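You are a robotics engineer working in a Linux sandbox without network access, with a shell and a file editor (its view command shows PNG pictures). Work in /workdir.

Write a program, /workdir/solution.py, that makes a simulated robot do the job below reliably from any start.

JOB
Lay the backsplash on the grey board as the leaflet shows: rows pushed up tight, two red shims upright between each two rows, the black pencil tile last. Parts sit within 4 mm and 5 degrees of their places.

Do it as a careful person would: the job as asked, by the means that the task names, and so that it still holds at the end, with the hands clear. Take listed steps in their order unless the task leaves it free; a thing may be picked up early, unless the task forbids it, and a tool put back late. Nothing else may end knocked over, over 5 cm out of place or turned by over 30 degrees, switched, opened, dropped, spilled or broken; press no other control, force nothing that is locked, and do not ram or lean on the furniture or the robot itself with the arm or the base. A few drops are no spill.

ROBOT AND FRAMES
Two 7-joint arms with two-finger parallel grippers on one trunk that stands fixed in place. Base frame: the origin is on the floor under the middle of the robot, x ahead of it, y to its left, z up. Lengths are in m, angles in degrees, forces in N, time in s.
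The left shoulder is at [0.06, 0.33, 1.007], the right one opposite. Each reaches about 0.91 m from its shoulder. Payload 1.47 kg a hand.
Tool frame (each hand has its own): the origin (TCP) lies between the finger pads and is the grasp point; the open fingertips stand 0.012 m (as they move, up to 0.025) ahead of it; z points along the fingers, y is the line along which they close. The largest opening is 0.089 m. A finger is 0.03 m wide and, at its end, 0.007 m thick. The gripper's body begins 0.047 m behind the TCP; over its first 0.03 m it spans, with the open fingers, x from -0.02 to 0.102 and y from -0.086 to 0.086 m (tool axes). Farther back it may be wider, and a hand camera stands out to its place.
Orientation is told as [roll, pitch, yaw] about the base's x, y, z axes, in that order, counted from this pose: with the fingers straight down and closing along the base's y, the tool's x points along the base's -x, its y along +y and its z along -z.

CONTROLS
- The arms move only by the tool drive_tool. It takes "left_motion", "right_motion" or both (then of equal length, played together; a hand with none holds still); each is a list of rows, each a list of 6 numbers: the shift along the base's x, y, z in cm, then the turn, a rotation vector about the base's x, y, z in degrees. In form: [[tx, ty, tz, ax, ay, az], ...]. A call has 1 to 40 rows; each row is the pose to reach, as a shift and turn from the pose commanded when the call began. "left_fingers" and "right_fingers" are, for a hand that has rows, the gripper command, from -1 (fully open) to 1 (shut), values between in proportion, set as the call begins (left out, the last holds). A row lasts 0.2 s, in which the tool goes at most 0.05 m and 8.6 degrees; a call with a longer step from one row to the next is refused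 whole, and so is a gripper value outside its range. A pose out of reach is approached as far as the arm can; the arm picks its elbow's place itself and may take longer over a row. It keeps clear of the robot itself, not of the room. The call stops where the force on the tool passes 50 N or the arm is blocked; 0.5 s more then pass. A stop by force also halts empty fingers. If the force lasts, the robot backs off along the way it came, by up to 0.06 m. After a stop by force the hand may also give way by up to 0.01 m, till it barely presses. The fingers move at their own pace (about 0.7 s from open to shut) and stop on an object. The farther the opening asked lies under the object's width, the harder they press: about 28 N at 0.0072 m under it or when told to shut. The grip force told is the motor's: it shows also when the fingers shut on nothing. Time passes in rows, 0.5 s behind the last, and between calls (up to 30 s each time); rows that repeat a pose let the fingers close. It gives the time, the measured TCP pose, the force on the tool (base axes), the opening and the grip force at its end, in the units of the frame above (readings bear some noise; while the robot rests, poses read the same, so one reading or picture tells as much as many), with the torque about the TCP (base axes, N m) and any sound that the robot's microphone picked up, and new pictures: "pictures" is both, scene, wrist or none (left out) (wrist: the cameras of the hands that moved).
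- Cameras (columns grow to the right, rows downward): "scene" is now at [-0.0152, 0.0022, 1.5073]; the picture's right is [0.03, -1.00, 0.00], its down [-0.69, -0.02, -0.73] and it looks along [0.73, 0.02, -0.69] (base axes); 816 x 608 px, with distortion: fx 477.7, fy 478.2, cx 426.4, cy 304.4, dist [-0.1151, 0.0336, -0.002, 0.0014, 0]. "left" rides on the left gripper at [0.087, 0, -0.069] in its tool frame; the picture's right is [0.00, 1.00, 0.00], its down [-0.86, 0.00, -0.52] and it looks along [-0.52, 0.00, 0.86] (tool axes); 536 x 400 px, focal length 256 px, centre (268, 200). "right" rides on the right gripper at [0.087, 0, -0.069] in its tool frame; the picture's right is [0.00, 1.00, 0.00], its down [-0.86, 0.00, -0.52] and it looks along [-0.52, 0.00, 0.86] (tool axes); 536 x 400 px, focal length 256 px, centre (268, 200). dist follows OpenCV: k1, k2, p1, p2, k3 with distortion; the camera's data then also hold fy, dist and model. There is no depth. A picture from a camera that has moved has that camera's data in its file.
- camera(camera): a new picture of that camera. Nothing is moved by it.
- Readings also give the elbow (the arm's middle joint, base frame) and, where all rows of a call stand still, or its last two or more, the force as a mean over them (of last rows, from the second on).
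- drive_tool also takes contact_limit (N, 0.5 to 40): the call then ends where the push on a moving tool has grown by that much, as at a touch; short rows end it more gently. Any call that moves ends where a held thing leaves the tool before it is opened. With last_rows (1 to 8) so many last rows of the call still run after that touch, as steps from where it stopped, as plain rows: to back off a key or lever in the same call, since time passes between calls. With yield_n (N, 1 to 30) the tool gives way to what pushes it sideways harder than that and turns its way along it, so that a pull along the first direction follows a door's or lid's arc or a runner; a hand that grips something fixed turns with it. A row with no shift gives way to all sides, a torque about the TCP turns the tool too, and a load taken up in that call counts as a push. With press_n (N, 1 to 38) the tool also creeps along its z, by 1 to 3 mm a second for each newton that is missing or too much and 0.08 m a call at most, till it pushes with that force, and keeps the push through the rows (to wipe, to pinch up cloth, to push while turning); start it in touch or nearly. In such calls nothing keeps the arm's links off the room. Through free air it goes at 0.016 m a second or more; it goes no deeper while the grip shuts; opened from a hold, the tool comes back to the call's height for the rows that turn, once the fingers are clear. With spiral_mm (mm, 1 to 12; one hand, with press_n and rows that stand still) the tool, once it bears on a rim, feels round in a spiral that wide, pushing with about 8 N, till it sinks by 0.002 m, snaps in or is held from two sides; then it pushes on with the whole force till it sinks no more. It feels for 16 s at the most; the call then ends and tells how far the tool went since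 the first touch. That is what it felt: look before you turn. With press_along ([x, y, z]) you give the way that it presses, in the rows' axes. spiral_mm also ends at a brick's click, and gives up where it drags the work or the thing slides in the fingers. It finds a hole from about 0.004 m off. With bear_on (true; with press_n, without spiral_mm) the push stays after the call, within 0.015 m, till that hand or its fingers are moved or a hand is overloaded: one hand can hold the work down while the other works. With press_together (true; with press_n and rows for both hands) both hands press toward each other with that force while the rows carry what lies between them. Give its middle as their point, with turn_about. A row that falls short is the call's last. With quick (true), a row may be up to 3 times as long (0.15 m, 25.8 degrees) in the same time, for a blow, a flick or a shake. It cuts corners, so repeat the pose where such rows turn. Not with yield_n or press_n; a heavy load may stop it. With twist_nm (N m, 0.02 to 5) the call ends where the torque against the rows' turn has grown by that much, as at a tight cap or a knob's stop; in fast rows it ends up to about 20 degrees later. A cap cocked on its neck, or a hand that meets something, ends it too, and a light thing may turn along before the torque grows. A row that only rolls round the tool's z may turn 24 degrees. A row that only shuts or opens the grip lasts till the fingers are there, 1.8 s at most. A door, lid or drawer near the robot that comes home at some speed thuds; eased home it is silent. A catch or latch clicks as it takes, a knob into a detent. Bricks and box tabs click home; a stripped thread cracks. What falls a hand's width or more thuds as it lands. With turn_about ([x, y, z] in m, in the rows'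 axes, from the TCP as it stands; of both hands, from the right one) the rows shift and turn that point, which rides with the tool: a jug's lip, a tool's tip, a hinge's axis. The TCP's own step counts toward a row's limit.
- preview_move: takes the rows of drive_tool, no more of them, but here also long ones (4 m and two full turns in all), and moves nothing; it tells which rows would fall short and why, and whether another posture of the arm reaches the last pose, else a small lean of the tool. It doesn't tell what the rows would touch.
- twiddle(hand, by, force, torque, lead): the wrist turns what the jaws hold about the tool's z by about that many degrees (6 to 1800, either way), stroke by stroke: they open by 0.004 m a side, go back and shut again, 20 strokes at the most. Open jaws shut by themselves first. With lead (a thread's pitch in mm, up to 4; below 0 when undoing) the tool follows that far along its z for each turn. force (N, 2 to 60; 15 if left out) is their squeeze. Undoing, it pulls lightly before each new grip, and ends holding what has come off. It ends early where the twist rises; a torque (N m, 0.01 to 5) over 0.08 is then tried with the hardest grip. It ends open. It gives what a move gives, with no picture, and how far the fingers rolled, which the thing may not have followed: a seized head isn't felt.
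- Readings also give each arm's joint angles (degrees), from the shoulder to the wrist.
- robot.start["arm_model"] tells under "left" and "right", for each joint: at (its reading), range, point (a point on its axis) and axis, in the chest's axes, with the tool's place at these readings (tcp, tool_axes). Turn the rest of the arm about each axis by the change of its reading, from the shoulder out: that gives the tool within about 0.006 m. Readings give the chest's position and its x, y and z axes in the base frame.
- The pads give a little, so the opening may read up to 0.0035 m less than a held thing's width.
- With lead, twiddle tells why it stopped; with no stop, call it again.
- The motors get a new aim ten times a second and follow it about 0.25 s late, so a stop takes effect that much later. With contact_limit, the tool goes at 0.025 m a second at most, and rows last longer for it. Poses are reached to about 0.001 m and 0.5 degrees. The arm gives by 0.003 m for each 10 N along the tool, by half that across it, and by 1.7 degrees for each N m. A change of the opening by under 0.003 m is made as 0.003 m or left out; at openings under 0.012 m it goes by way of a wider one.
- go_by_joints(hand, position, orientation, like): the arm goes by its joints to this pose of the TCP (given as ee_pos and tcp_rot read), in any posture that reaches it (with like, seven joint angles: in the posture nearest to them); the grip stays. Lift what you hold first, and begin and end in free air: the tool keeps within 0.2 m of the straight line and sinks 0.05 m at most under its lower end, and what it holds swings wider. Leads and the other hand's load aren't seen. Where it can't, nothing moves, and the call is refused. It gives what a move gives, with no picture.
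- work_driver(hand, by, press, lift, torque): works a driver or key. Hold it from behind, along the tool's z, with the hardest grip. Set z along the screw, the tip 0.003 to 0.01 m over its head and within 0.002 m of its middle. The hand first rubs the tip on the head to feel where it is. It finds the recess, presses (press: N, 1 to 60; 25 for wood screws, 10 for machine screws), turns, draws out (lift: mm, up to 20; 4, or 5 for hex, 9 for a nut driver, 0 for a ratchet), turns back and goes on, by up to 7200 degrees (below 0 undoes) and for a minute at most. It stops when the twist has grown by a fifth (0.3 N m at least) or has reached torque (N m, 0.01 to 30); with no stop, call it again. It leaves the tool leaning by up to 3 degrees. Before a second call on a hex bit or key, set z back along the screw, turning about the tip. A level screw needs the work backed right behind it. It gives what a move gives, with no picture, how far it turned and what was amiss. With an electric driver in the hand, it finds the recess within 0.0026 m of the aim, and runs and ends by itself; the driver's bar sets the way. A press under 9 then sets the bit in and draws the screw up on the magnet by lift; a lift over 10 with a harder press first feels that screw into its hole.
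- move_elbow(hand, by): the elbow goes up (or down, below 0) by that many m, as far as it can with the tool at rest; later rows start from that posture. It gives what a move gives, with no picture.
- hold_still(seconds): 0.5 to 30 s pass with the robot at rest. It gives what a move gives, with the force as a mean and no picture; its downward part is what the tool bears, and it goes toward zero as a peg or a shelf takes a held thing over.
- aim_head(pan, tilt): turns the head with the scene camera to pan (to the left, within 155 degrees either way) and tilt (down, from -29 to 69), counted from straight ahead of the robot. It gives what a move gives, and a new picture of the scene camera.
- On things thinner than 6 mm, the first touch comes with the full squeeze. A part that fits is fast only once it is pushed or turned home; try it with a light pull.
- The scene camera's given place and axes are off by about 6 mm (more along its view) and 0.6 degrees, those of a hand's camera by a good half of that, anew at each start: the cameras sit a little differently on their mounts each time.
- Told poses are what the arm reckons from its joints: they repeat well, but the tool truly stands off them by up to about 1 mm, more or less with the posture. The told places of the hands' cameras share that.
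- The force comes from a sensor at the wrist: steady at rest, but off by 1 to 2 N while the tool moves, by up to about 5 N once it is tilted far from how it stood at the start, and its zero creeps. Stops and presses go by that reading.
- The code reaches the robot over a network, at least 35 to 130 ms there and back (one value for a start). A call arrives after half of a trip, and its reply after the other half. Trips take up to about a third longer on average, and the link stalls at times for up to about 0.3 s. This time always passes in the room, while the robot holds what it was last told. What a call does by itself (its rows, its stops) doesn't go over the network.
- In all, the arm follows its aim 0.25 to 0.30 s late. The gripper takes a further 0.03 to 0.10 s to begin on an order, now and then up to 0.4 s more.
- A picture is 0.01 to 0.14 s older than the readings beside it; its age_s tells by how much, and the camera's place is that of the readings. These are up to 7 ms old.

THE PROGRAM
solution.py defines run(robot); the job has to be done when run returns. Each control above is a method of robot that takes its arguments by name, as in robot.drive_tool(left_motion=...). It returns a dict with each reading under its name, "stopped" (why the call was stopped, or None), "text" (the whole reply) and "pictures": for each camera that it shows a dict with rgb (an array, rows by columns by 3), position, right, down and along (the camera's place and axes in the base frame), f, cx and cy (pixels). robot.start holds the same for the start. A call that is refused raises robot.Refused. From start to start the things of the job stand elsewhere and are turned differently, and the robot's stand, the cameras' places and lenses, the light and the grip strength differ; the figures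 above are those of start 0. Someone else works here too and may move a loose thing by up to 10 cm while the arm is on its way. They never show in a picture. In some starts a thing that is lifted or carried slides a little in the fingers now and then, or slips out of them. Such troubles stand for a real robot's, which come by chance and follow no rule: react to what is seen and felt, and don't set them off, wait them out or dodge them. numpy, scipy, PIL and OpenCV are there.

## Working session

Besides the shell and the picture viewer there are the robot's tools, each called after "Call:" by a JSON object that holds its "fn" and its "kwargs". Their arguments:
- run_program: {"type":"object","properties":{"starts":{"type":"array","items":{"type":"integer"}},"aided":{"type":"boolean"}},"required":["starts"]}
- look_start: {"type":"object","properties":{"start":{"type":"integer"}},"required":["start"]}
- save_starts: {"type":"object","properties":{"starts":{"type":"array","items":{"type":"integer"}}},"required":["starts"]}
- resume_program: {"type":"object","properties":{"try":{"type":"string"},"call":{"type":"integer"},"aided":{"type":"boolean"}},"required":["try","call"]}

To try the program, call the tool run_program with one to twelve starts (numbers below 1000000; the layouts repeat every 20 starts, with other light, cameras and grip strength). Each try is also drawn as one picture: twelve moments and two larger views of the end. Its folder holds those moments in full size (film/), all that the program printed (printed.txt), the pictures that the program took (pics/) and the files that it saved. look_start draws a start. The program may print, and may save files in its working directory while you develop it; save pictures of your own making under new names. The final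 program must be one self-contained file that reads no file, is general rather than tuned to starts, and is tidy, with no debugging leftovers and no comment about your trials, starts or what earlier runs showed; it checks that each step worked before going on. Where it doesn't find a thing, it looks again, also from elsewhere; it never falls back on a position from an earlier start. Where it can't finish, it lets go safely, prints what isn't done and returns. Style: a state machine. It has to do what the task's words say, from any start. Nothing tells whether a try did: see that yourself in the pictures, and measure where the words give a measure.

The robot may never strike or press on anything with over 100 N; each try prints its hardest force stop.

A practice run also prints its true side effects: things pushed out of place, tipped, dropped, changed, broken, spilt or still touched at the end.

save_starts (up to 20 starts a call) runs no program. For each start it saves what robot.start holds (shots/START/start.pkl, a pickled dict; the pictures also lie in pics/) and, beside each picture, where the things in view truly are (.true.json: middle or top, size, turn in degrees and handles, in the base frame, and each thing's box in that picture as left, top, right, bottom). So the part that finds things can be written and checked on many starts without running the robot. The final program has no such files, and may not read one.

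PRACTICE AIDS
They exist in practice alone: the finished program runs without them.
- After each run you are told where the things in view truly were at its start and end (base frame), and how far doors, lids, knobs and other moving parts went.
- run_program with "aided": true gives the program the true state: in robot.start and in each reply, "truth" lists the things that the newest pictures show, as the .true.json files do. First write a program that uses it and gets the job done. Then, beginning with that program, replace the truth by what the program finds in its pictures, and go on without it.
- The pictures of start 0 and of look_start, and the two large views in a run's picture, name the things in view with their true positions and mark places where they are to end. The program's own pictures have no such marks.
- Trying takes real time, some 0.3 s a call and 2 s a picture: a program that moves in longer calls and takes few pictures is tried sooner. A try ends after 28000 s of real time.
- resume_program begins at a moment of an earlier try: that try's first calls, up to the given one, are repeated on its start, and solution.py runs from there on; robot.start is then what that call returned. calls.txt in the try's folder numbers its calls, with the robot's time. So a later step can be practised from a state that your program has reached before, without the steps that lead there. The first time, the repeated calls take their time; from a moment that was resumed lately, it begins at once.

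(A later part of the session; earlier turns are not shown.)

```bash
cd /workdir && sed -n 255,560p src/e_job.py
```

```text
    def examine(self, point, kinds):
        """Look closely at a point; gives the new part of one of some kinds that lies there, or None."""
        bench, views = self.bench, self.look_around(point, 0.16 if PENCIL in kinds else 0.10)
        if not views:
            return None
        part = self.shim_in(views, point) if SHIM in kinds else self.tile_in(views, point, kinds)
        if not part or any(other.kind.colour == part.kind.colour and other.distance(part.origin) < 0.003
                           and abs(other.origin[2] - part.origin[2]) < 0.004 for other in bench.parts):
            return None
        if part.kind is not SHIM:
            level = refine(views, part.resting_on(bench.floor(part.origin)), reach=0.004)
            part = level if level.match > part.match - 0.15 else part
        if part.kind is FLAT_SHIM and abs(part.axes[2, 0]) < 0.2 and not self.roomy_grip(part):
            crosswise = replace(part, axes=part.axes @ spin(90), kind=CROSSWISE_SHIM)
            return crosswise if self.roomy_grip(crosswise) else part
        return part

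    def tile_in(self, views, point, kinds):
        """The tile near a point, which may lie tilted or on top of others."""
        bench = self.bench
        spans = [(middle - 0.04, middle + 0.04) for middle in bench.board.inward(point)[:2]]
        guesses = [guess for kind, lift in product(kinds, (0.0, 0.011, 0.022))
                   for guess in search(views[0], kind, bench.board, *spans, bench.table + lift, bench.parts)[:2]]
        part = best_match(refine(views, refine(views, guess, ANY_WAY, 0.01), ANY_WAY, 0.004) for guess in guesses)
        return part if part and part.match > 0.5 else None

    def shim_in(self, views, point):
        """The shim near a point, on its legs, on its head or fallen."""
        bench, masks = self.bench, [red_mask(view, point, self.bench.parts) for view in views]
        if min(map(cv2.countNonZero, masks)) < 30:
            return None
        middle, agreement = triangulate(views, masks, point), partial(overlap, views, masks)
        guess = bench.standing_shim(middle)
        shim = fit_standing(views, guess, guess.top - 0.017)
        if shim.match < 0.85:
            shim = fit_fallen(views, masks, middle)
        shim = max((shim, replace(shim, axes=shim.axes * (-1, 1, -1))), key=agreement)
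        return as_it_lies(shim) if agreement(shim) > 0.45 else None

    # -- deciding what comes next

    def choose(self):
        """Clear away what has strayed and find what is missing; otherwise go on with the first unfinished row."""
        bench = self.bench
        if self.setbacks > SETBACKS_ALLOWED or self.steps > STEPS_ALLOWED:
            return State.FINISH
        strays = [part for part in bench.loose if bench.strayed(part)]
        if strays:
            self.slot, self.part = None, max(strays, key=lambda part: part.top)
            self.plan = self.best_grip(self.part, None)
            if not self.plan:
                raise Setback(f"the {self.part.kind.name} is out of reach")
            return State.APPROACH
        if bench.missing() and self.searches < SEARCHES_ALLOWED:
            return State.SEEK
        if self.disturbed:
            return State.CHECK
        for row in bench.rows:
            state = self.correction_in(row) or self.step_in(row)
            if state:
                return state
        return State.FINISH

    def correction_in(self, row):
        """The state that corrects a part that was measured to be off its place, if there is one."""
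        for slot in row:
            if slot.part and slot.corrections < CORRECTIONS_ALLOWED:
                residue = self.bench.residue(slot)
                off_u, off_v, turned = abs(residue) > CORRECT_FROM - slot.row * STRICTER_BY_ROW
                if (turned or off_u and residue[0] > 0) and self.bench.open_behind(slot):
                    state = State.PUSH
                elif off_u or off_v:
                    state = State.CENTRE if slot.kind is SHIM else State.SHIFT
                else:
                    continue
                self.slot, slot.corrections = slot, slot.corrections + 1
                return state
        return None

    def step_in(self, row):
        """Within a row: lay the tiles, narrow the gap, set the shims, push the tiles up tight, and check it all."""
        tiles = [slot for slot in row if slot.kind is not SHIM]
        if not all(slot.part for slot in tiles):
            return self.choose_part([slot for slot in tiles if not slot.part])
        due = [slot for slot in tiles if slot.pushed_to != self.bench.aim(slot) and self.bench.open_behind(slot)]
        ends = [slot for slot in due if slot.backed]
        shims = [slot for slot in row if not slot.part]
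        if shims and not ends:
            return self.choose_part(shims)
        if due:
            self.slot = min(ends or due, key=lambda slot: self.pusher(slot)[0] is not self.arm)
            return State.PUSH
        return None if all(slot.checked for slot in row) else State.CHECK

    def choose_part(self, empty):
        """Take the easiest part for one of some empty slots, those at the ends of the row first."""
        options = []
        for slot in empty:
            grips = [(self.best_grip(part, slot), part) for part in self.bench.loose if part.kind is slot.kind]
            grip, part = min((pair for pair in grips if pair[0]), key=lambda pair: pair[0].cost, default=(None, None))
            if grip:
                options.append(((not slot.at_end, grip.room < LEAST_ROOM, grip.arm is not self.arm), slot, part, grip))
        if not options:
            print(f"No {empty[0].kind.name} is in sight and in reach.")
            return State.FINISH
        _, self.slot, self.part, self.plan = min(options, key=lambda option: option[0])
        return State.APPROACH

    def strain(self, arm, *poses):
        """How awkward some poses are for an arm; infinite if one is out of reach or the hand has no room there."""
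        if not all(arm.reaches(pose) and self.bench.hand_is_clear(pose) for pose in poses):
            return np.inf
        return 0.1 * (poses[0][4] + abs(poses[0][5])) + 100 * max(0.0, max(map(arm.stretch, poses)) - EASY_STRETCH)

    def easiest(self, poses, arms):
        """The arm and the pose that go together with the least strain."""
        arm, pose = min(product(arms, poses), key=lambda option: self.strain(*option) + option[0].stretch(option[1]))
        if self.strain(arm, pose) == np.inf:
            raise Setback("a place is out of reach")
        return arm, pose

    def grips(self, part, slot):
        """Ways to take a part across its width: the frames of the fingertips, each with the room that they have."""
        farthest = max(part.half[0] + (-0.02 if slot else 0.008), 0.0)
        offsets = SHIM_GRIP_OFFSETS if part.kind is SHIM else [way for way in GRIP_OFFSETS if abs(way) <= farthest]
        for turn, offset in product(np.arange(0, 180, part.kind.turn), offsets):
            axes = part.axes @ spin(turn)
            tips = Frame(part.origin + axes @ (offset, 0, part.half[2] - part.kind.depth), axes)
            yield tips, self.bench.room(part, tips)

    def best_grip(self, part, slot):
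        """The best way for either arm to take a part such that it also reaches the slot, if any, or None."""
        board, options = self.bench.board, []
        goal = self.bench.target(slot, slot.slack).origin if slot else part.origin
        for (tips, room), arm, tilt in product(self.grips(part, slot), self.arms, TILTS):
            tips = Frame(tips.origin, tips.axes @ spin(arm.handy(tips.yaw) - tips.yaw))
            poses, turned = [pose_on(tips, part.kind.size[1], tilt)], board.yaw - 90 * arm.sign
            if slot:
                poses.append(pose_at(goal + spin(turned - tips.yaw) @ (poses[0][:3] - part.origin), turned, tilt))
            cost = (self.strain(arm, *poses) + 100 * (room < LEAST_ROOM) + 500 * (AMPLE_ROOM - room)
                    + 100 * abs(tips.inward(part.origin)[0]) + 0.02 * abs(tips.yaw)
                    + 10 * np.linalg.norm(part.origin - goal) + 20 * max(0.0, -arm.sign * board.inward(part.origin)[1]))
            if cost < np.inf:
                options.append(Grip(cost, arm, tips, poses[0], room))
        return min(options, key=lambda grip: grip.cost, default=None)

    def roomy_grip(self, part):
        """The best way to take a part that is to be parked, or None if the fingers have no room beside it."""
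        plan = self.best_grip(part, None)
        return plan if plan and plan.room >= LEAST_ROOM else None

    # -- fetching a part

    def take(self, arm):
        """Give the bench to one arm."""
        for other in self.arms:
            if other is not arm or other.drift > 100:
                other.rest()
        self.arm = arm

    def hover(self, pose, opening, look=False):
        """Bring the empty hand above a pose, passing over all that stands on the bench."""
        arm, clear = self.arm, self.bench.board.origin[2] + CARRY_HEIGHT
        above = at_height(pose, max(clear + hang(0.018, pose[4]), pose[2] + 0.05))
        if arm.pose[2] < clear + hang(0.018, arm.pose[4]) - 0.004:
            arm.glide(at_height(arm.pose, clear + hang(0.018, arm.pose[4])))
        return arm.glide(above, opening=opening, look=look)

    def facing(self, shim):
        """The pose in which the fingers stand at a shim's two edges and the camera sees its face."""
        heading = self.arm.handy(shim.yaw + 90)
        poses = [at_height(pose_at(shim.origin, heading, tilt), shim.top - SHIM.depth + hang(0.04, tilt))
                 for tilt in TILTS]
        return self.easiest(poses, [self.arm])[1]

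    def approach(self):
        """Look at the chosen part from close by, for it may have been moved since it was last seen."""
        bench, arm, part = self.bench, self.plan.arm, self.part
        self.take(arm)
        if part.kind is SHIM:
            view = self.hover(self.facing(part), 0.056, look=True)
        else:
            view = self.hover(self.plan.pose, min(part.kind.size[1] + 0.03, WIDEST), look=True)
        seen = self.fit_upper_edges([view], part, 0.008) if part.kind in (SHIM, EDGEWISE_SHIM) else refine([view], part)
        if seen.match < min(0.75 * part.match, 0.7) or not seen.match:
            seen = part
            if not bench.confirmed(part):
                raise Setback(f"the {part.kind.name} is not where it was")
        bench.loose.remove(part)
        for index, other in enumerate(bench.loose):
            if other.kind in TILES and other.distance(seen.origin) < 0.1:
                near = refine([view], other, (0.003, 0.003, 0, 0, 0, 2), 0.004)
                bench.loose[index] = near if near.match > 0.85 else other
        bench.loose.append(seen)
        self.part, self.plan = seen, self.best_grip(seen, self.slot)
        if not self.plan or self.plan.arm is not arm:
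            return State.CHOOSE
        return State.GRIP if self.plan.room >= LEAST_ROOM or part.kind is SHIM else State.FREE

    def free(self):
        """Draw a part that lies too close to its neighbours to where the fingers fit beside it."""
        bench, part, options = self.bench, self.part, []
        least = min(bench.clearance(part.footprint, part).min() - 0.001, 0.003)
        nearest = min(bench.board.inward(part.origin)[0], 0.0)
        bench.loose.remove(part)
        for angle in np.arange(0, 360, 15):
            for length in np.arange(0.008, 0.065, 0.007):
                moved = replace(part, origin=part.origin + spin(part.yaw + angle)[:, 0] * length)
                if bench.clearance(moved.footprint).min() < least or bench.board.inward(moved.origin)[0] < nearest:
                    break
                room = max(room for _, room in self.grips(moved, self.slot))
                options.append((min(room, LEAST_ROOM + 0.005) - length / 20, room, moved))
        _, room, moved = max(options, key=lambda option: option[0], default=(0, 0, None))
        if room < LEAST_ROOM or bench.stuck(part):
            bench.loose.append(part)
            return self.make_room()
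        bench.drawn_from.append(part.origin)
        self.drag(part, moved.origin - part.origin)
        bench.loose.append(moved)
        self.part, self.plan = moved, self.best_grip(moved, self.slot)
        return State.APPROACH if self.plan else State.CHOOSE

    def make_room(self):
        """Clear away the nearest loose part beside one that is hemmed in; failing that, try the grip as it is."""
        footprint = self.part.footprint
        for other in sorted(self.bench.loose, key=lambda other: other.distance(footprint).min()):
            if other is not self.part and other.distance(footprint).min() < AMPLE_ROOM + 0.007:
                plan = self.roomy_grip(other)
                if plan:
                    self.slot, self.part, self.plan = None, other, plan
                    return State.APPROACH
        return State.GRIP

    def drag(self, part, shift):
        """Press the fingertips lightly on a part's top, where they have room, and draw it along."""
        opening, poses = max(part.half[1] / 2, 0.007), []
        span = opening + 2 * FINGER_THICKNESS
        sole = lattice(np.linspace(-0.5, 0.5, 7) * FINGER_WIDTH, np.linspace(-0.5, 0.5, 5) * span)
        spots = [Frame(part.outward(part.half * (a, b, 1)), spin(self.arm.handy(wrap(part.yaw, 90) + turn)))
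                 for a, b, turn in product((0, -0.5, 0.5), (0, -0.5, 0.5), (0, 90))]
        spot = max(spots, key=lambda spot: min(0.002, *(self.bench.clearance(spot.outward(sole) + way).min()
                                                        for way in (0, shift))))
        for tilt in TILTS:
            pose = pose_at(np.zeros(3), spot.yaw, tilt)
            corner = frame_of(pose).outward((-FINGER_WIDTH / 2 * (tilt > 0), 0, fingertip(opening)))
            poses.append(shifted(pose, spot.origin - corner))
        arm, pose = self.easiest(poses, self.arms)
        self.take(arm)
        self.hover(pose, opening)
        arm.glide(raised(pose, 0.015))
        if not arm.feel(raised(pose, -0.008), step=0.0015) or arm.pose[2] > pose[2] + 0.006:
            raise Setback(f"the {part.kind.name} was not felt")
        goal = shifted(arm.pose, shift * (1 + 0.001 / np.linalg.norm(shift)))
        arm.creep(arm.pose, goal, goal, step=0.0015, press_n=5, press_along=[0, 0, -1])
        arm.glide(raised(arm.pose, 0.015))

    def grip(self):
        plan, part = self.plan, self.part
        self.bench.failed_grips.append(plan.tips)
        self.close_on(part, plan.pose, part.kind.size[1] + max(plan.room, LEAST_ROOM) - FINGER_THICKNESS)
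        self.bench.failed_grips.pop()
        return State.CARRY if self.slot else State.PARK

    def close_on(self, part, pose, opening):
        """Feel the open fingers down beside a part and shut them; beside a flat shim they go right to the floor."""
        arm, normal = self.arm, part.axes[:, 2]
        rise = max(thing.top for thing in self.bench.things if thing.distance(pose[:3]) < 0.055) - part.top
        above = shifted(pose, normal * (part.kind.depth + max(rise, 0) + 0.004))
        arm.glide(at_height(above, max(arm.pose[2], above[2])), above, opening=opening)
        deepest, step = (shifted(pose, -0.005 * normal), 0.001) if part.kind.size[2] == JOINT else (pose, 0.0025)
        touched = arm.feel(deepest, deepest, step=step, limit=4.0)
        if touched and (arm.pose - pose)[:3] @ normal > 0.4 * part.kind.depth:
            raise Setback(f"the fingers met something beside the {part.kind.name}")
        arm.set_fingers(0.0)
        if not arm.holds(part.kind.size[1]):
            raise Setback(f"the fingers missed the {part.kind.name}")
        self.held = Part(arm.tool.inward(part.origin) * (1, 0, 1), arm.tool.axes.T @ part.axes, part.kind)
        self.bench.loose.remove(part)

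    # -- laying it

    def pose_for(self, origin, pitch=0.0, heading=None):
        """The pose that brings the held part's middle to a point, pitched so far, and by default along the rows."""
        heading = self.bench.board.yaw - 90 * self.arm.sign if heading is None else heading
        tilt = np.degrees(np.arctan2(self.held.axes[0, 2], -self.held.axes[2, 2])) + pitch
        pose = pose_at(np.zeros(3), heading, tilt)
        return shifted(pose, origin - frame_of(pose).outward(self.held.origin))

    def bring(self, *waypoints):
        """Lift the held part and carry it along some waypoints."""
        arm = self.arm
        z = max(waypoints[-1][2], arm.pose[2] + 0.04)
        arm.glide(*(at_height(pose, z) for pose in (arm.pose, *waypoints)))
        self.assure_hold()

    def assure_hold(self):
        if not self.arm.holds(self.held.kind.size[1]):
            raise Setback(f"the {self.held.kind.name} has left the fingers")

    def let_go(self):
        self.arm.set_fingers(0.026 if self.held.kind is SHIM else self.arm.opening + 0.0045)
        self.held = None

    def carry(self):
        """Carry the part round the laid rows to above its slot."""
```

```bash
cd /workdir && cat src/a_model.py src/c_arm.py
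```

```text
"""Lay the backsplash sample on the grey board with two arms.

The head camera finds the board and the parts.  Each hand camera is calibrated on the board's screws and then
measures every part before the grip and after the release.  A row is laid a finger's width from the one before it,
two shims go into that gap, and the row is pushed up tight and measured.  The pencil tile comes last.

A part that was moved or has slipped from the fingers is searched for and looked at from three sides.  If it lies
askew or in the way, it is first put down on a free spot of the table.  From there a fallen shim goes back into a
rack, and an upturned tile is turned over.

Lengths are in metres, angles in degrees.  Board coordinates: u runs away from the inner face of the near batten,
v to the left of the board's middle, h upward from the grey face.
"""
from collections import Counter, namedtuple
from dataclasses import dataclass, replace
from enum import Enum, auto
from functools import partial
from itertools import cycle, product

import cv2
import numpy as np
from scipy.optimize import least_squares
from scipy.spatial.transform import Rotation

# ---------------------------------------------------------------------------------------------------- the kit

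# How a part's colour shows: the height down to which the sides have it, the doubt in that height, the radius of the
# upper edges, and the width of the bare rim around it.
Glaze = namedtuple("Glaze", "foot doubt radius rim")
# size: length, width, height.  turn: the angle after which the outline is the same again.
# depth: how far below the upper face the fingertips go.
Kind = namedtuple("Kind", "name colour size glaze turn depth", defaults=(180, 0.0075))

FULL, HALF = (0.105, 0.050, 0.010), (0.050, 0.050, 0.010)
GLAZES = {"white": Glaze(0.0095, 0.003, 0.001, 0.0),
          "green": Glaze(0.0055, 0.003, 0.001, 0.0),
          "blue": Glaze(0.0065, 0.003, 0.0025, 0.0)}
WHITE, GREEN, BLUE = (Kind(f"{c} tile", c, FULL, glaze) for c, glaze in GLAZES.items())
WHITE_HALF, GREEN_HALF, BLUE_HALF = (Kind(f"{c} half tile", c, HALF, glaze, 90) for c, glaze in GLAZES.items())
PENCIL = Kind("pencil tile", "black", (0.269, 0.016, 0.016), Glaze(0.004, 0.004, 0.006, 0.001), depth=0.0125)
TILES = (WHITE, GREEN, BLUE, WHITE_HALF, GREEN_HALF, BLUE_HALF, PENCIL)
UPTURNED = tuple(kind._replace(name="upturned tile", colour="bare", glaze=Glaze(0.008, 0.003, 0.0, 0.0))
                 for kind in (WHITE, WHITE_HALF))
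BOARD = Kind("board", "grey", (0.275, 0.271, 0.011), Glaze(0.011, 0.0, 0.0, 0.0))

# A shim is shaped like a U and stands on its legs.  When it lies flat, its first axis points to the legs' ends.
SHIM = Kind("shim", "red", (0.026, 0.0042, 0.040), Glaze(0.0, 0.0, 0.0, 0.0), depth=0.018)
FLAT_SHIM = SHIM._replace(size=(0.040, 0.026, 0.0042), depth=0.0035)
CROSSWISE_SHIM = FLAT_SHIM._replace(size=(0.026, 0.040, 0.0042))
EDGEWISE_SHIM = SHIM._replace(size=(0.0042, 0.040, 0.026), depth=0.0075)
TO_UPEND = (FLAT_SHIM, *UPTURNED)
CORNERS = np.array(list(product((-1, 1), repeat=3)))
SHIM_BLOCKS = np.array([CORNERS * (0.004, 0.0021, 0.020) + (-0.009, 0, 0),
                        CORNERS * (0.004, 0.0021, 0.020) + (0.009, 0, 0),
                        CORNERS * (0.013, 0.0021, 0.007) + (0, 0, 0.013)])

# The leaflet's rows, from the near batten on: each tile with the v of its middle.
ROWS = (((WHITE, 0.0825), (GREEN, -0.0275), (BLUE_HALF, -0.110)),
        ((GREEN_HALF, 0.110), (WHITE, 0.0275), (WHITE, -0.0825)),
        ((BLUE, 0.0825), (WHITE, -0.0275), (GREEN_HALF, -0.110)),
        ((WHITE_HALF, 0.110), (BLUE, 0.0275), (WHITE, -0.0825)))
SHIM_V = 0.110
JOINT = SHIM.size[1]
PITCH = FULL[1] + JOINT
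SPARE = 0.0006                # the leaflet's joints are wider than a shim; a tile that no shim backs keeps this of each
TOLERANCE = (0.004, 0.004, 5.0)          # along u, along v and in yaw

BOARD_HEIGHT = 0.751          # nominal; each hand feels for the true height
BATTEN_WIDTH, BATTEN_HEIGHT = 0.018, 0.008
SCREWS = np.array([(u, v, 0.0085) for u in (-0.009, 0.130, 0.2605) for v in (-0.1445, 0.1445)])
RACK, RACK_FLOOR, GROOVE = (0.030, 0.164, 0.014), 0.004, 0.005
LEAFLET_SLOPE = 0.58          # how far the leaflet, which stands behind the board, leans back per unit of height

UP = np.array([0.0, 0.0, 1.0])


def spin(angle, axis="z"):
    return Rotation.from_euler(axis, angle, degrees=True).as_matrix()


def wrap(angle, period):
    return (angle + period / 2) % period - period / 2


def lattice(first, second, third=0.0):
    """Points (first[i], second[j], third) as an array of rows and columns."""
    return np.stack(np.broadcast_arrays(np.asarray(first)[:, None], np.asarray(second)[None, :], third), -1)


@dataclass(eq=False)
class Frame:
    """A place and three axes (the columns of a matrix)."""
    origin: np.ndarray
    axes: np.ndarray

    def outward(self, local):
        return np.asarray(local) @ self.axes.T + self.origin

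    def inward(self, points):
        return (np.asarray(points) - self.origin) @ self.axes

    @property
    def yaw(self):
        return np.degrees(np.arctan2(self.axes[1, 0], self.axes[0, 0]))


@dataclass(eq=False)
class Part(Frame):
    """A part of the kit, with the origin in its middle; match tells how well the pictures bore it out."""
    kind: Kind
    match: float = 0.9

    @property
    def half(self):
        return np.array(self.kind.size) / 2

    @property
    def top(self):
        """The height of the highest corner."""
        return self.origin[2] + abs(self.axes[2]) @ self.half

    @property
    def footprint(self):
        """Points all over the part, a little above its underside."""
        along, across = np.linspace(-1, 1, 21) * self.half[0], np.linspace(-1, 1, 7) * self.half[1]
        return self.outward(lattice(along, across, 0.004 - self.half[2]))

    def distance(self, points):
        """Distance of points from the part's outline seen from above; negative inside."""
        flat = np.array(points, float)
        flat[..., 2] = self.origin[2]
        beyond = np.abs(self.inward(flat)[..., :2]) - self.half[:2]
        return np.linalg.norm(np.maximum(beyond, 0), axis=-1) + np.minimum(beyond.max(-1), 0)

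    def resting_on(self, floor):
        """The same part, level on a floor."""
        return replace(self, origin=np.append(self.origin[:2], floor + self.half[2]), axes=spin(self.yaw))


def as_it_lies(shim):
    """A shim in any attitude, described such that the fingers can take it from above by two edges that are level."""
    slopes = abs(shim.axes[2])
    if shim.axes[2, 2] > 0.9:
        return shim
    closing = 0 if slopes[0] < max(slopes[2], 0.2) else 2
    along, upward = sorted({0, 1, 2} - {closing}, key=lambda axis: slopes[axis])
    first, third = -shim.axes[:, along], shim.axes[:, upward] * np.sign(shim.axes[2, upward])
    size = tuple(SHIM.size[axis] for axis in (along, closing, upward))
    kind = next((kind for kind in (FLAT_SHIM, CROSSWISE_SHIM) if kind.size == size),
                SHIM._replace(size=size, depth=0.0075))
    return replace(shim, axes=np.column_stack([first, np.cross(third, first), third]), kind=kind)


# ------------------------------------------------------------------------------------------------------- arms
# A pose is (x, y, z, heading, tilt, roll).  The heading points from the fingers to the hand camera.  The tilt leans
# the hand away from that side, about the line along which the fingers close, and the roll leans it along that line.

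WIDEST = 0.0889
FINGER_WIDTH, FINGER_THICKNESS = 0.031, 0.007
EASY_STRETCH, LONGEST_STRETCH = 0.615, 0.651          # from the shoulder to the wrist
ELBOW_UP, WRIST_BACK = [-20, -45, 0, 145, 0, 80, -20], [0, 45, 0, 135, 0, -70, 0]          # joint angles


class Setback(Exception):
    """A step went otherwise than planned; the job looks at the bench anew."""


def pose_at(point, heading, tilt=0.0, roll=0.0):
    return np.append(point, (heading, tilt, roll))


def shifted(pose, by):
    return pose + pose_at(by, 0)


def raised(pose, by):
    return shifted(pose, by * UP)


def at_height(pose, z):
    return raised(pose, z - pose[2])


def tool_frame(position, orientation):
    return Frame(np.array(position, float),
                 Rotation.from_euler("xyz", orientation, degrees=True).as_matrix() * (-1, 1, -1))


def frame_of(pose):
    return tool_frame(pose[:3], (pose[5], pose[4], pose[3] + 180))


def pose_of(tool):
    roll, tilt, yaw = Rotation.from_matrix(tool.axes * (-1, 1, -1)).as_euler("xyz", degrees=True)
    return pose_at(tool.origin, wrap(yaw - 180, 360), tilt, roll)


def fingertip(opening):
    """How far the fingertips stand ahead of the grasp point."""
    return np.interp(opening, (0, 0.004, 0.018, 0.031, 0.05, 0.067, 0.089),
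                     (0.0245, 0.0251, 0.0257, 0.0251, 0.0231, 0.0198, 0.0127))


def hang(opening, tilt):
    """How far the lowest corner of the fingers lies under the grasp point."""
    return fingertip(opening) * np.cos(np.radians(tilt)) + FINGER_WIDTH / 2 * abs(np.sin(np.radians(tilt)))


def pose_on(tips, opening, tilt):
    """The pose that has the lowest corner of the fingers in the plane of a frame, heading along its first axis."""
    return pose_of(Frame(tips.outward(hang(opening, tilt) * UP), tips.axes @ frame_of(pose_at(UP, 0, tilt)).axes))


class Arm:
    """One arm with its gripper and camera.  It keeps track of the pose that the motors were last told."""

    def __init__(self, robot, side):
        self.robot, self.side = robot, side
        self.sign = 1 if side == "left" else -1
        self.shoulder = np.array([0.06, 0.33 * self.sign, 1.007])
        self.rest_pose = pose_at((0.30, 0.42 * self.sign, 1.02), 0)
        self.reply = robot.start
        self.pose, self.told = pose_of(self.tool), self.tool
        self.mount, self.grey = np.zeros(6), None

    def reading(self, name):
        return np.array(self.reply[f"{self.side}_{name}"], float)

    @property
    def tool(self):
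        return tool_frame(self.reading("ee_pos"), self.reading("tcp_rot"))

    @property
    def opening(self):
        return float(self.reading("grip_width"))

    @property
    def drift(self):
        """How far the shoulder's joints are off their middles; they drift as the arm picks its elbow's place."""
        return abs(self.reading("joint angles")[[0, 2]]).max()

    @property
    def bent_back(self):
        """Whether the wrist has passed through the straight, from where only a move by the joints brings it back."""
        return self.reading("joint angles")[5] < 0

    def holds(self, width):
        """Whether the shut fingers have stopped on a thing of this width."""
        return abs(self.opening - width + 0.0005) < 0.0025

    def handy(self, heading):
        """Of a heading and its opposite, the one that suits the wrist."""
        return wrap(heading + 20 * self.sign, 180) - 20 * self.sign

    def stretch(self, pose):
        """The distance from the shoulder to the wrist joint when the tool is a little above a pose."""
        axis = frame_of(pose).axes[:, 2]
        flange = pose[:3] + 0.04 * UP - 0.247 * axis - self.shoulder
        across = flange - (flange @ axis) * axis
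        return np.linalg.norm(flange - 0.076 * across / np.linalg.norm(across))

    def reaches(self, pose):
        """Whether a pose is in reach; a hand that leans far back needs more distance from the shoulder."""
        return np.interp(pose[4], (28, 65), (0.15, 0.235)) < self.stretch(pose) < LONGEST_STRETCH

    def go(self, pose, posture):
        """Go by the joints to a pose, in the posture nearest to the given one; if refused, ask from nearer by."""
        for _ in range(4):
            try:
                self.reply = self.robot.go_by_joints(hand=self.side, position=pose[:3].tolist(), like=posture,
                                                     orientation=[pose[5], pose[4], wrap(pose[3] + 180, 360)])
            except self.robot.Refused:
                self.glide(raised(self.pose + (pose - self.pose) * (0.25, 0.25, 0, 0.25, 0, 0), 0.03))
            else:
                self.pose, self.told = pose, frame_of(pose)
                self.arrived()
                return
        self.glide(pose)

    def home(self):
        self.go(self.rest_pose, ELBOW_UP)

    def arrived(self):
        """Whether the tool is at the pose that it was told; if not, the record goes on from where it is."""
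        aim, tool = frame_of(self.pose), self.tool
        if np.linalg.norm(tool.origin - aim.origin) < 0.008 and abs(tool.axes - aim.axes).max() < 0.07:
            return True
        self.pose, self.told = pose_of(tool), tool
        return False

    def rest(self):
        """Leave the bench free for the other arm and for the head camera, and undo an awkward posture."""
        if not np.allclose(self.pose, self.rest_pose):
            clear = at_height(self.pose, max(self.pose[2], 0.89 if self.bent_back else 0.85))
            self.glide(*([clear] if self.bent_back else [clear, self.rest_pose]))
            if self.bent_back or self.drift > 25:
                self.home()

    def drive(self, poses, opening=None, look=False, **options):
        """Play one row for each pose; tells why the arm was stopped, if it was."""
        if opening is not None:
            options[f"{self.side}_fingers"] = float(np.clip(1 - 2 * opening / WIDEST, -1, 1))
        while poses:
            count = 1
            while count < min(len(poses), 40) and abs(poses[count][3] - self.pose[3]) < 150:
                count += 1
            batch, poses = poses[:count], poses[count:]
            options[f"{self.side}_motion"] = [
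                np.append((tool.origin - self.told.origin) * 100,
                          Rotation.from_matrix(tool.axes @ self.told.axes.T).as_rotvec(degrees=True)).tolist()
                for tool in map(frame_of, batch)]
            self.reply = self.robot.drive_tool(pictures="wrist" if look and not poses else "none", **options)
            self.follow(batch, bearing="press_n" in options)
            stopped, arrived = self.reply["stopped"], self.arrived()
            if "left the tool" in (stopped or ""):
                raise Setback(f"a part slipped from the {self.side} hand")
            if stopped:
                return stopped
            if not arrived:
                raise Setback(f"the {self.side} arm fell short of its aim")
        return None

    def follow(self, batch, bearing):
        """Bring the record of the told pose up to date after a call."""
        tool, self.pose, path = self.tool, batch[-1], np.array([self.pose] + batch)
        if self.reply["stopped"]:
            path = np.concatenate([np.linspace(a, b, 20) for a, b in zip(path, path[1:])])
            misses = wrap(path - pose_of(tool), 360) * np.repeat((1, 0.002), 3)
            self.pose = path[np.linalg.norm(misses, axis=1).argmin()]
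        if bearing:
            self.pose = at_height(self.pose, tool.origin[2])
        self.told = frame_of(self.pose)
        if not bearing and np.linalg.norm(self.reading("ft_force")) < 3.5:
            error = tool.origin - self.told.origin
            self.told = Frame(self.told.origin + error * np.where(abs(error) > 0.0015, 1, 0.2), self.told.axes)
            if Rotation.from_matrix(tool.axes @ self.told.axes.T).magnitude() > np.radians(0.9):
                self.told.axes = tool.axes

    def glide(self, *waypoints, opening=None, look=False):
        """Move through free air, easing in and out of each waypoint."""
        poses, start = [], self.pose
        for goal in waypoints:
            change = goal - start
            count = int(np.ceil(max(np.linalg.norm(change[:3]) / 0.028, np.linalg.norm(change[3:]) / 5.2)))
            shares = np.linspace(0, 1, count + (count == 1) + 1)[1:]
            poses += [start + change * s * s * (3 - 2 * s) for s in shares]
            start = goal
        stopped = self.drive(poses + [start], opening, look)
        if stopped:
            raise Setback(f"the {self.side} arm was stopped: {stopped}")
        return self.view() if look else None

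    def creep(self, *waypoints, step=0.001, **options):
        """Move slowly along straight lines; tells why the arm was stopped, if it was."""
        poses, start = [], self.pose
        for goal in waypoints:
            change = goal - start
            count = int(np.ceil(max(np.linalg.norm(change[:3]) / step, np.linalg.norm(change[3:]) / 0.7, 1)))
            poses += list(np.linspace(start, goal, count + 1)[1:])
            start = goal
        return self.drive(poses, **options)

    def feel(self, *waypoints, step=0.001, limit=3.0):
        """Creep until something is touched; tells whether it was."""
        return bool(self.creep(*waypoints, step=step, contact_limit=limit))

    def set_fingers(self, opening):
        """Move the fingers; a stop by force halts them, so they are then told once more."""
        if self.drive([self.pose] * 4, opening) and self.drive([self.pose] * 4, opening):
            raise Setback(f"the {self.side} fingers were stopped")

    def view(self):
        """The hand camera's picture in the last reply, with the fingers masked."""
        gap, tip = self.opening / 2 - 0.001, fingertip(self.opening)
        blocks = ((0.0165, 0.0135, -0.03, tip + 0.001), (0.020, 0.024, -0.04, -0.008), (0.020, 0.035, -0.05, -0.028))
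        hidden = [self.tool.outward([(x, sign * y, z) for x in (-half, half) for y in (gap, gap + thick) for z in zs])
                  for sign in (-1, 1) for half, thick, *zs in blocks]
        return View(self.reply["pictures"][self.side], self.mount, self.grey, hidden)
```

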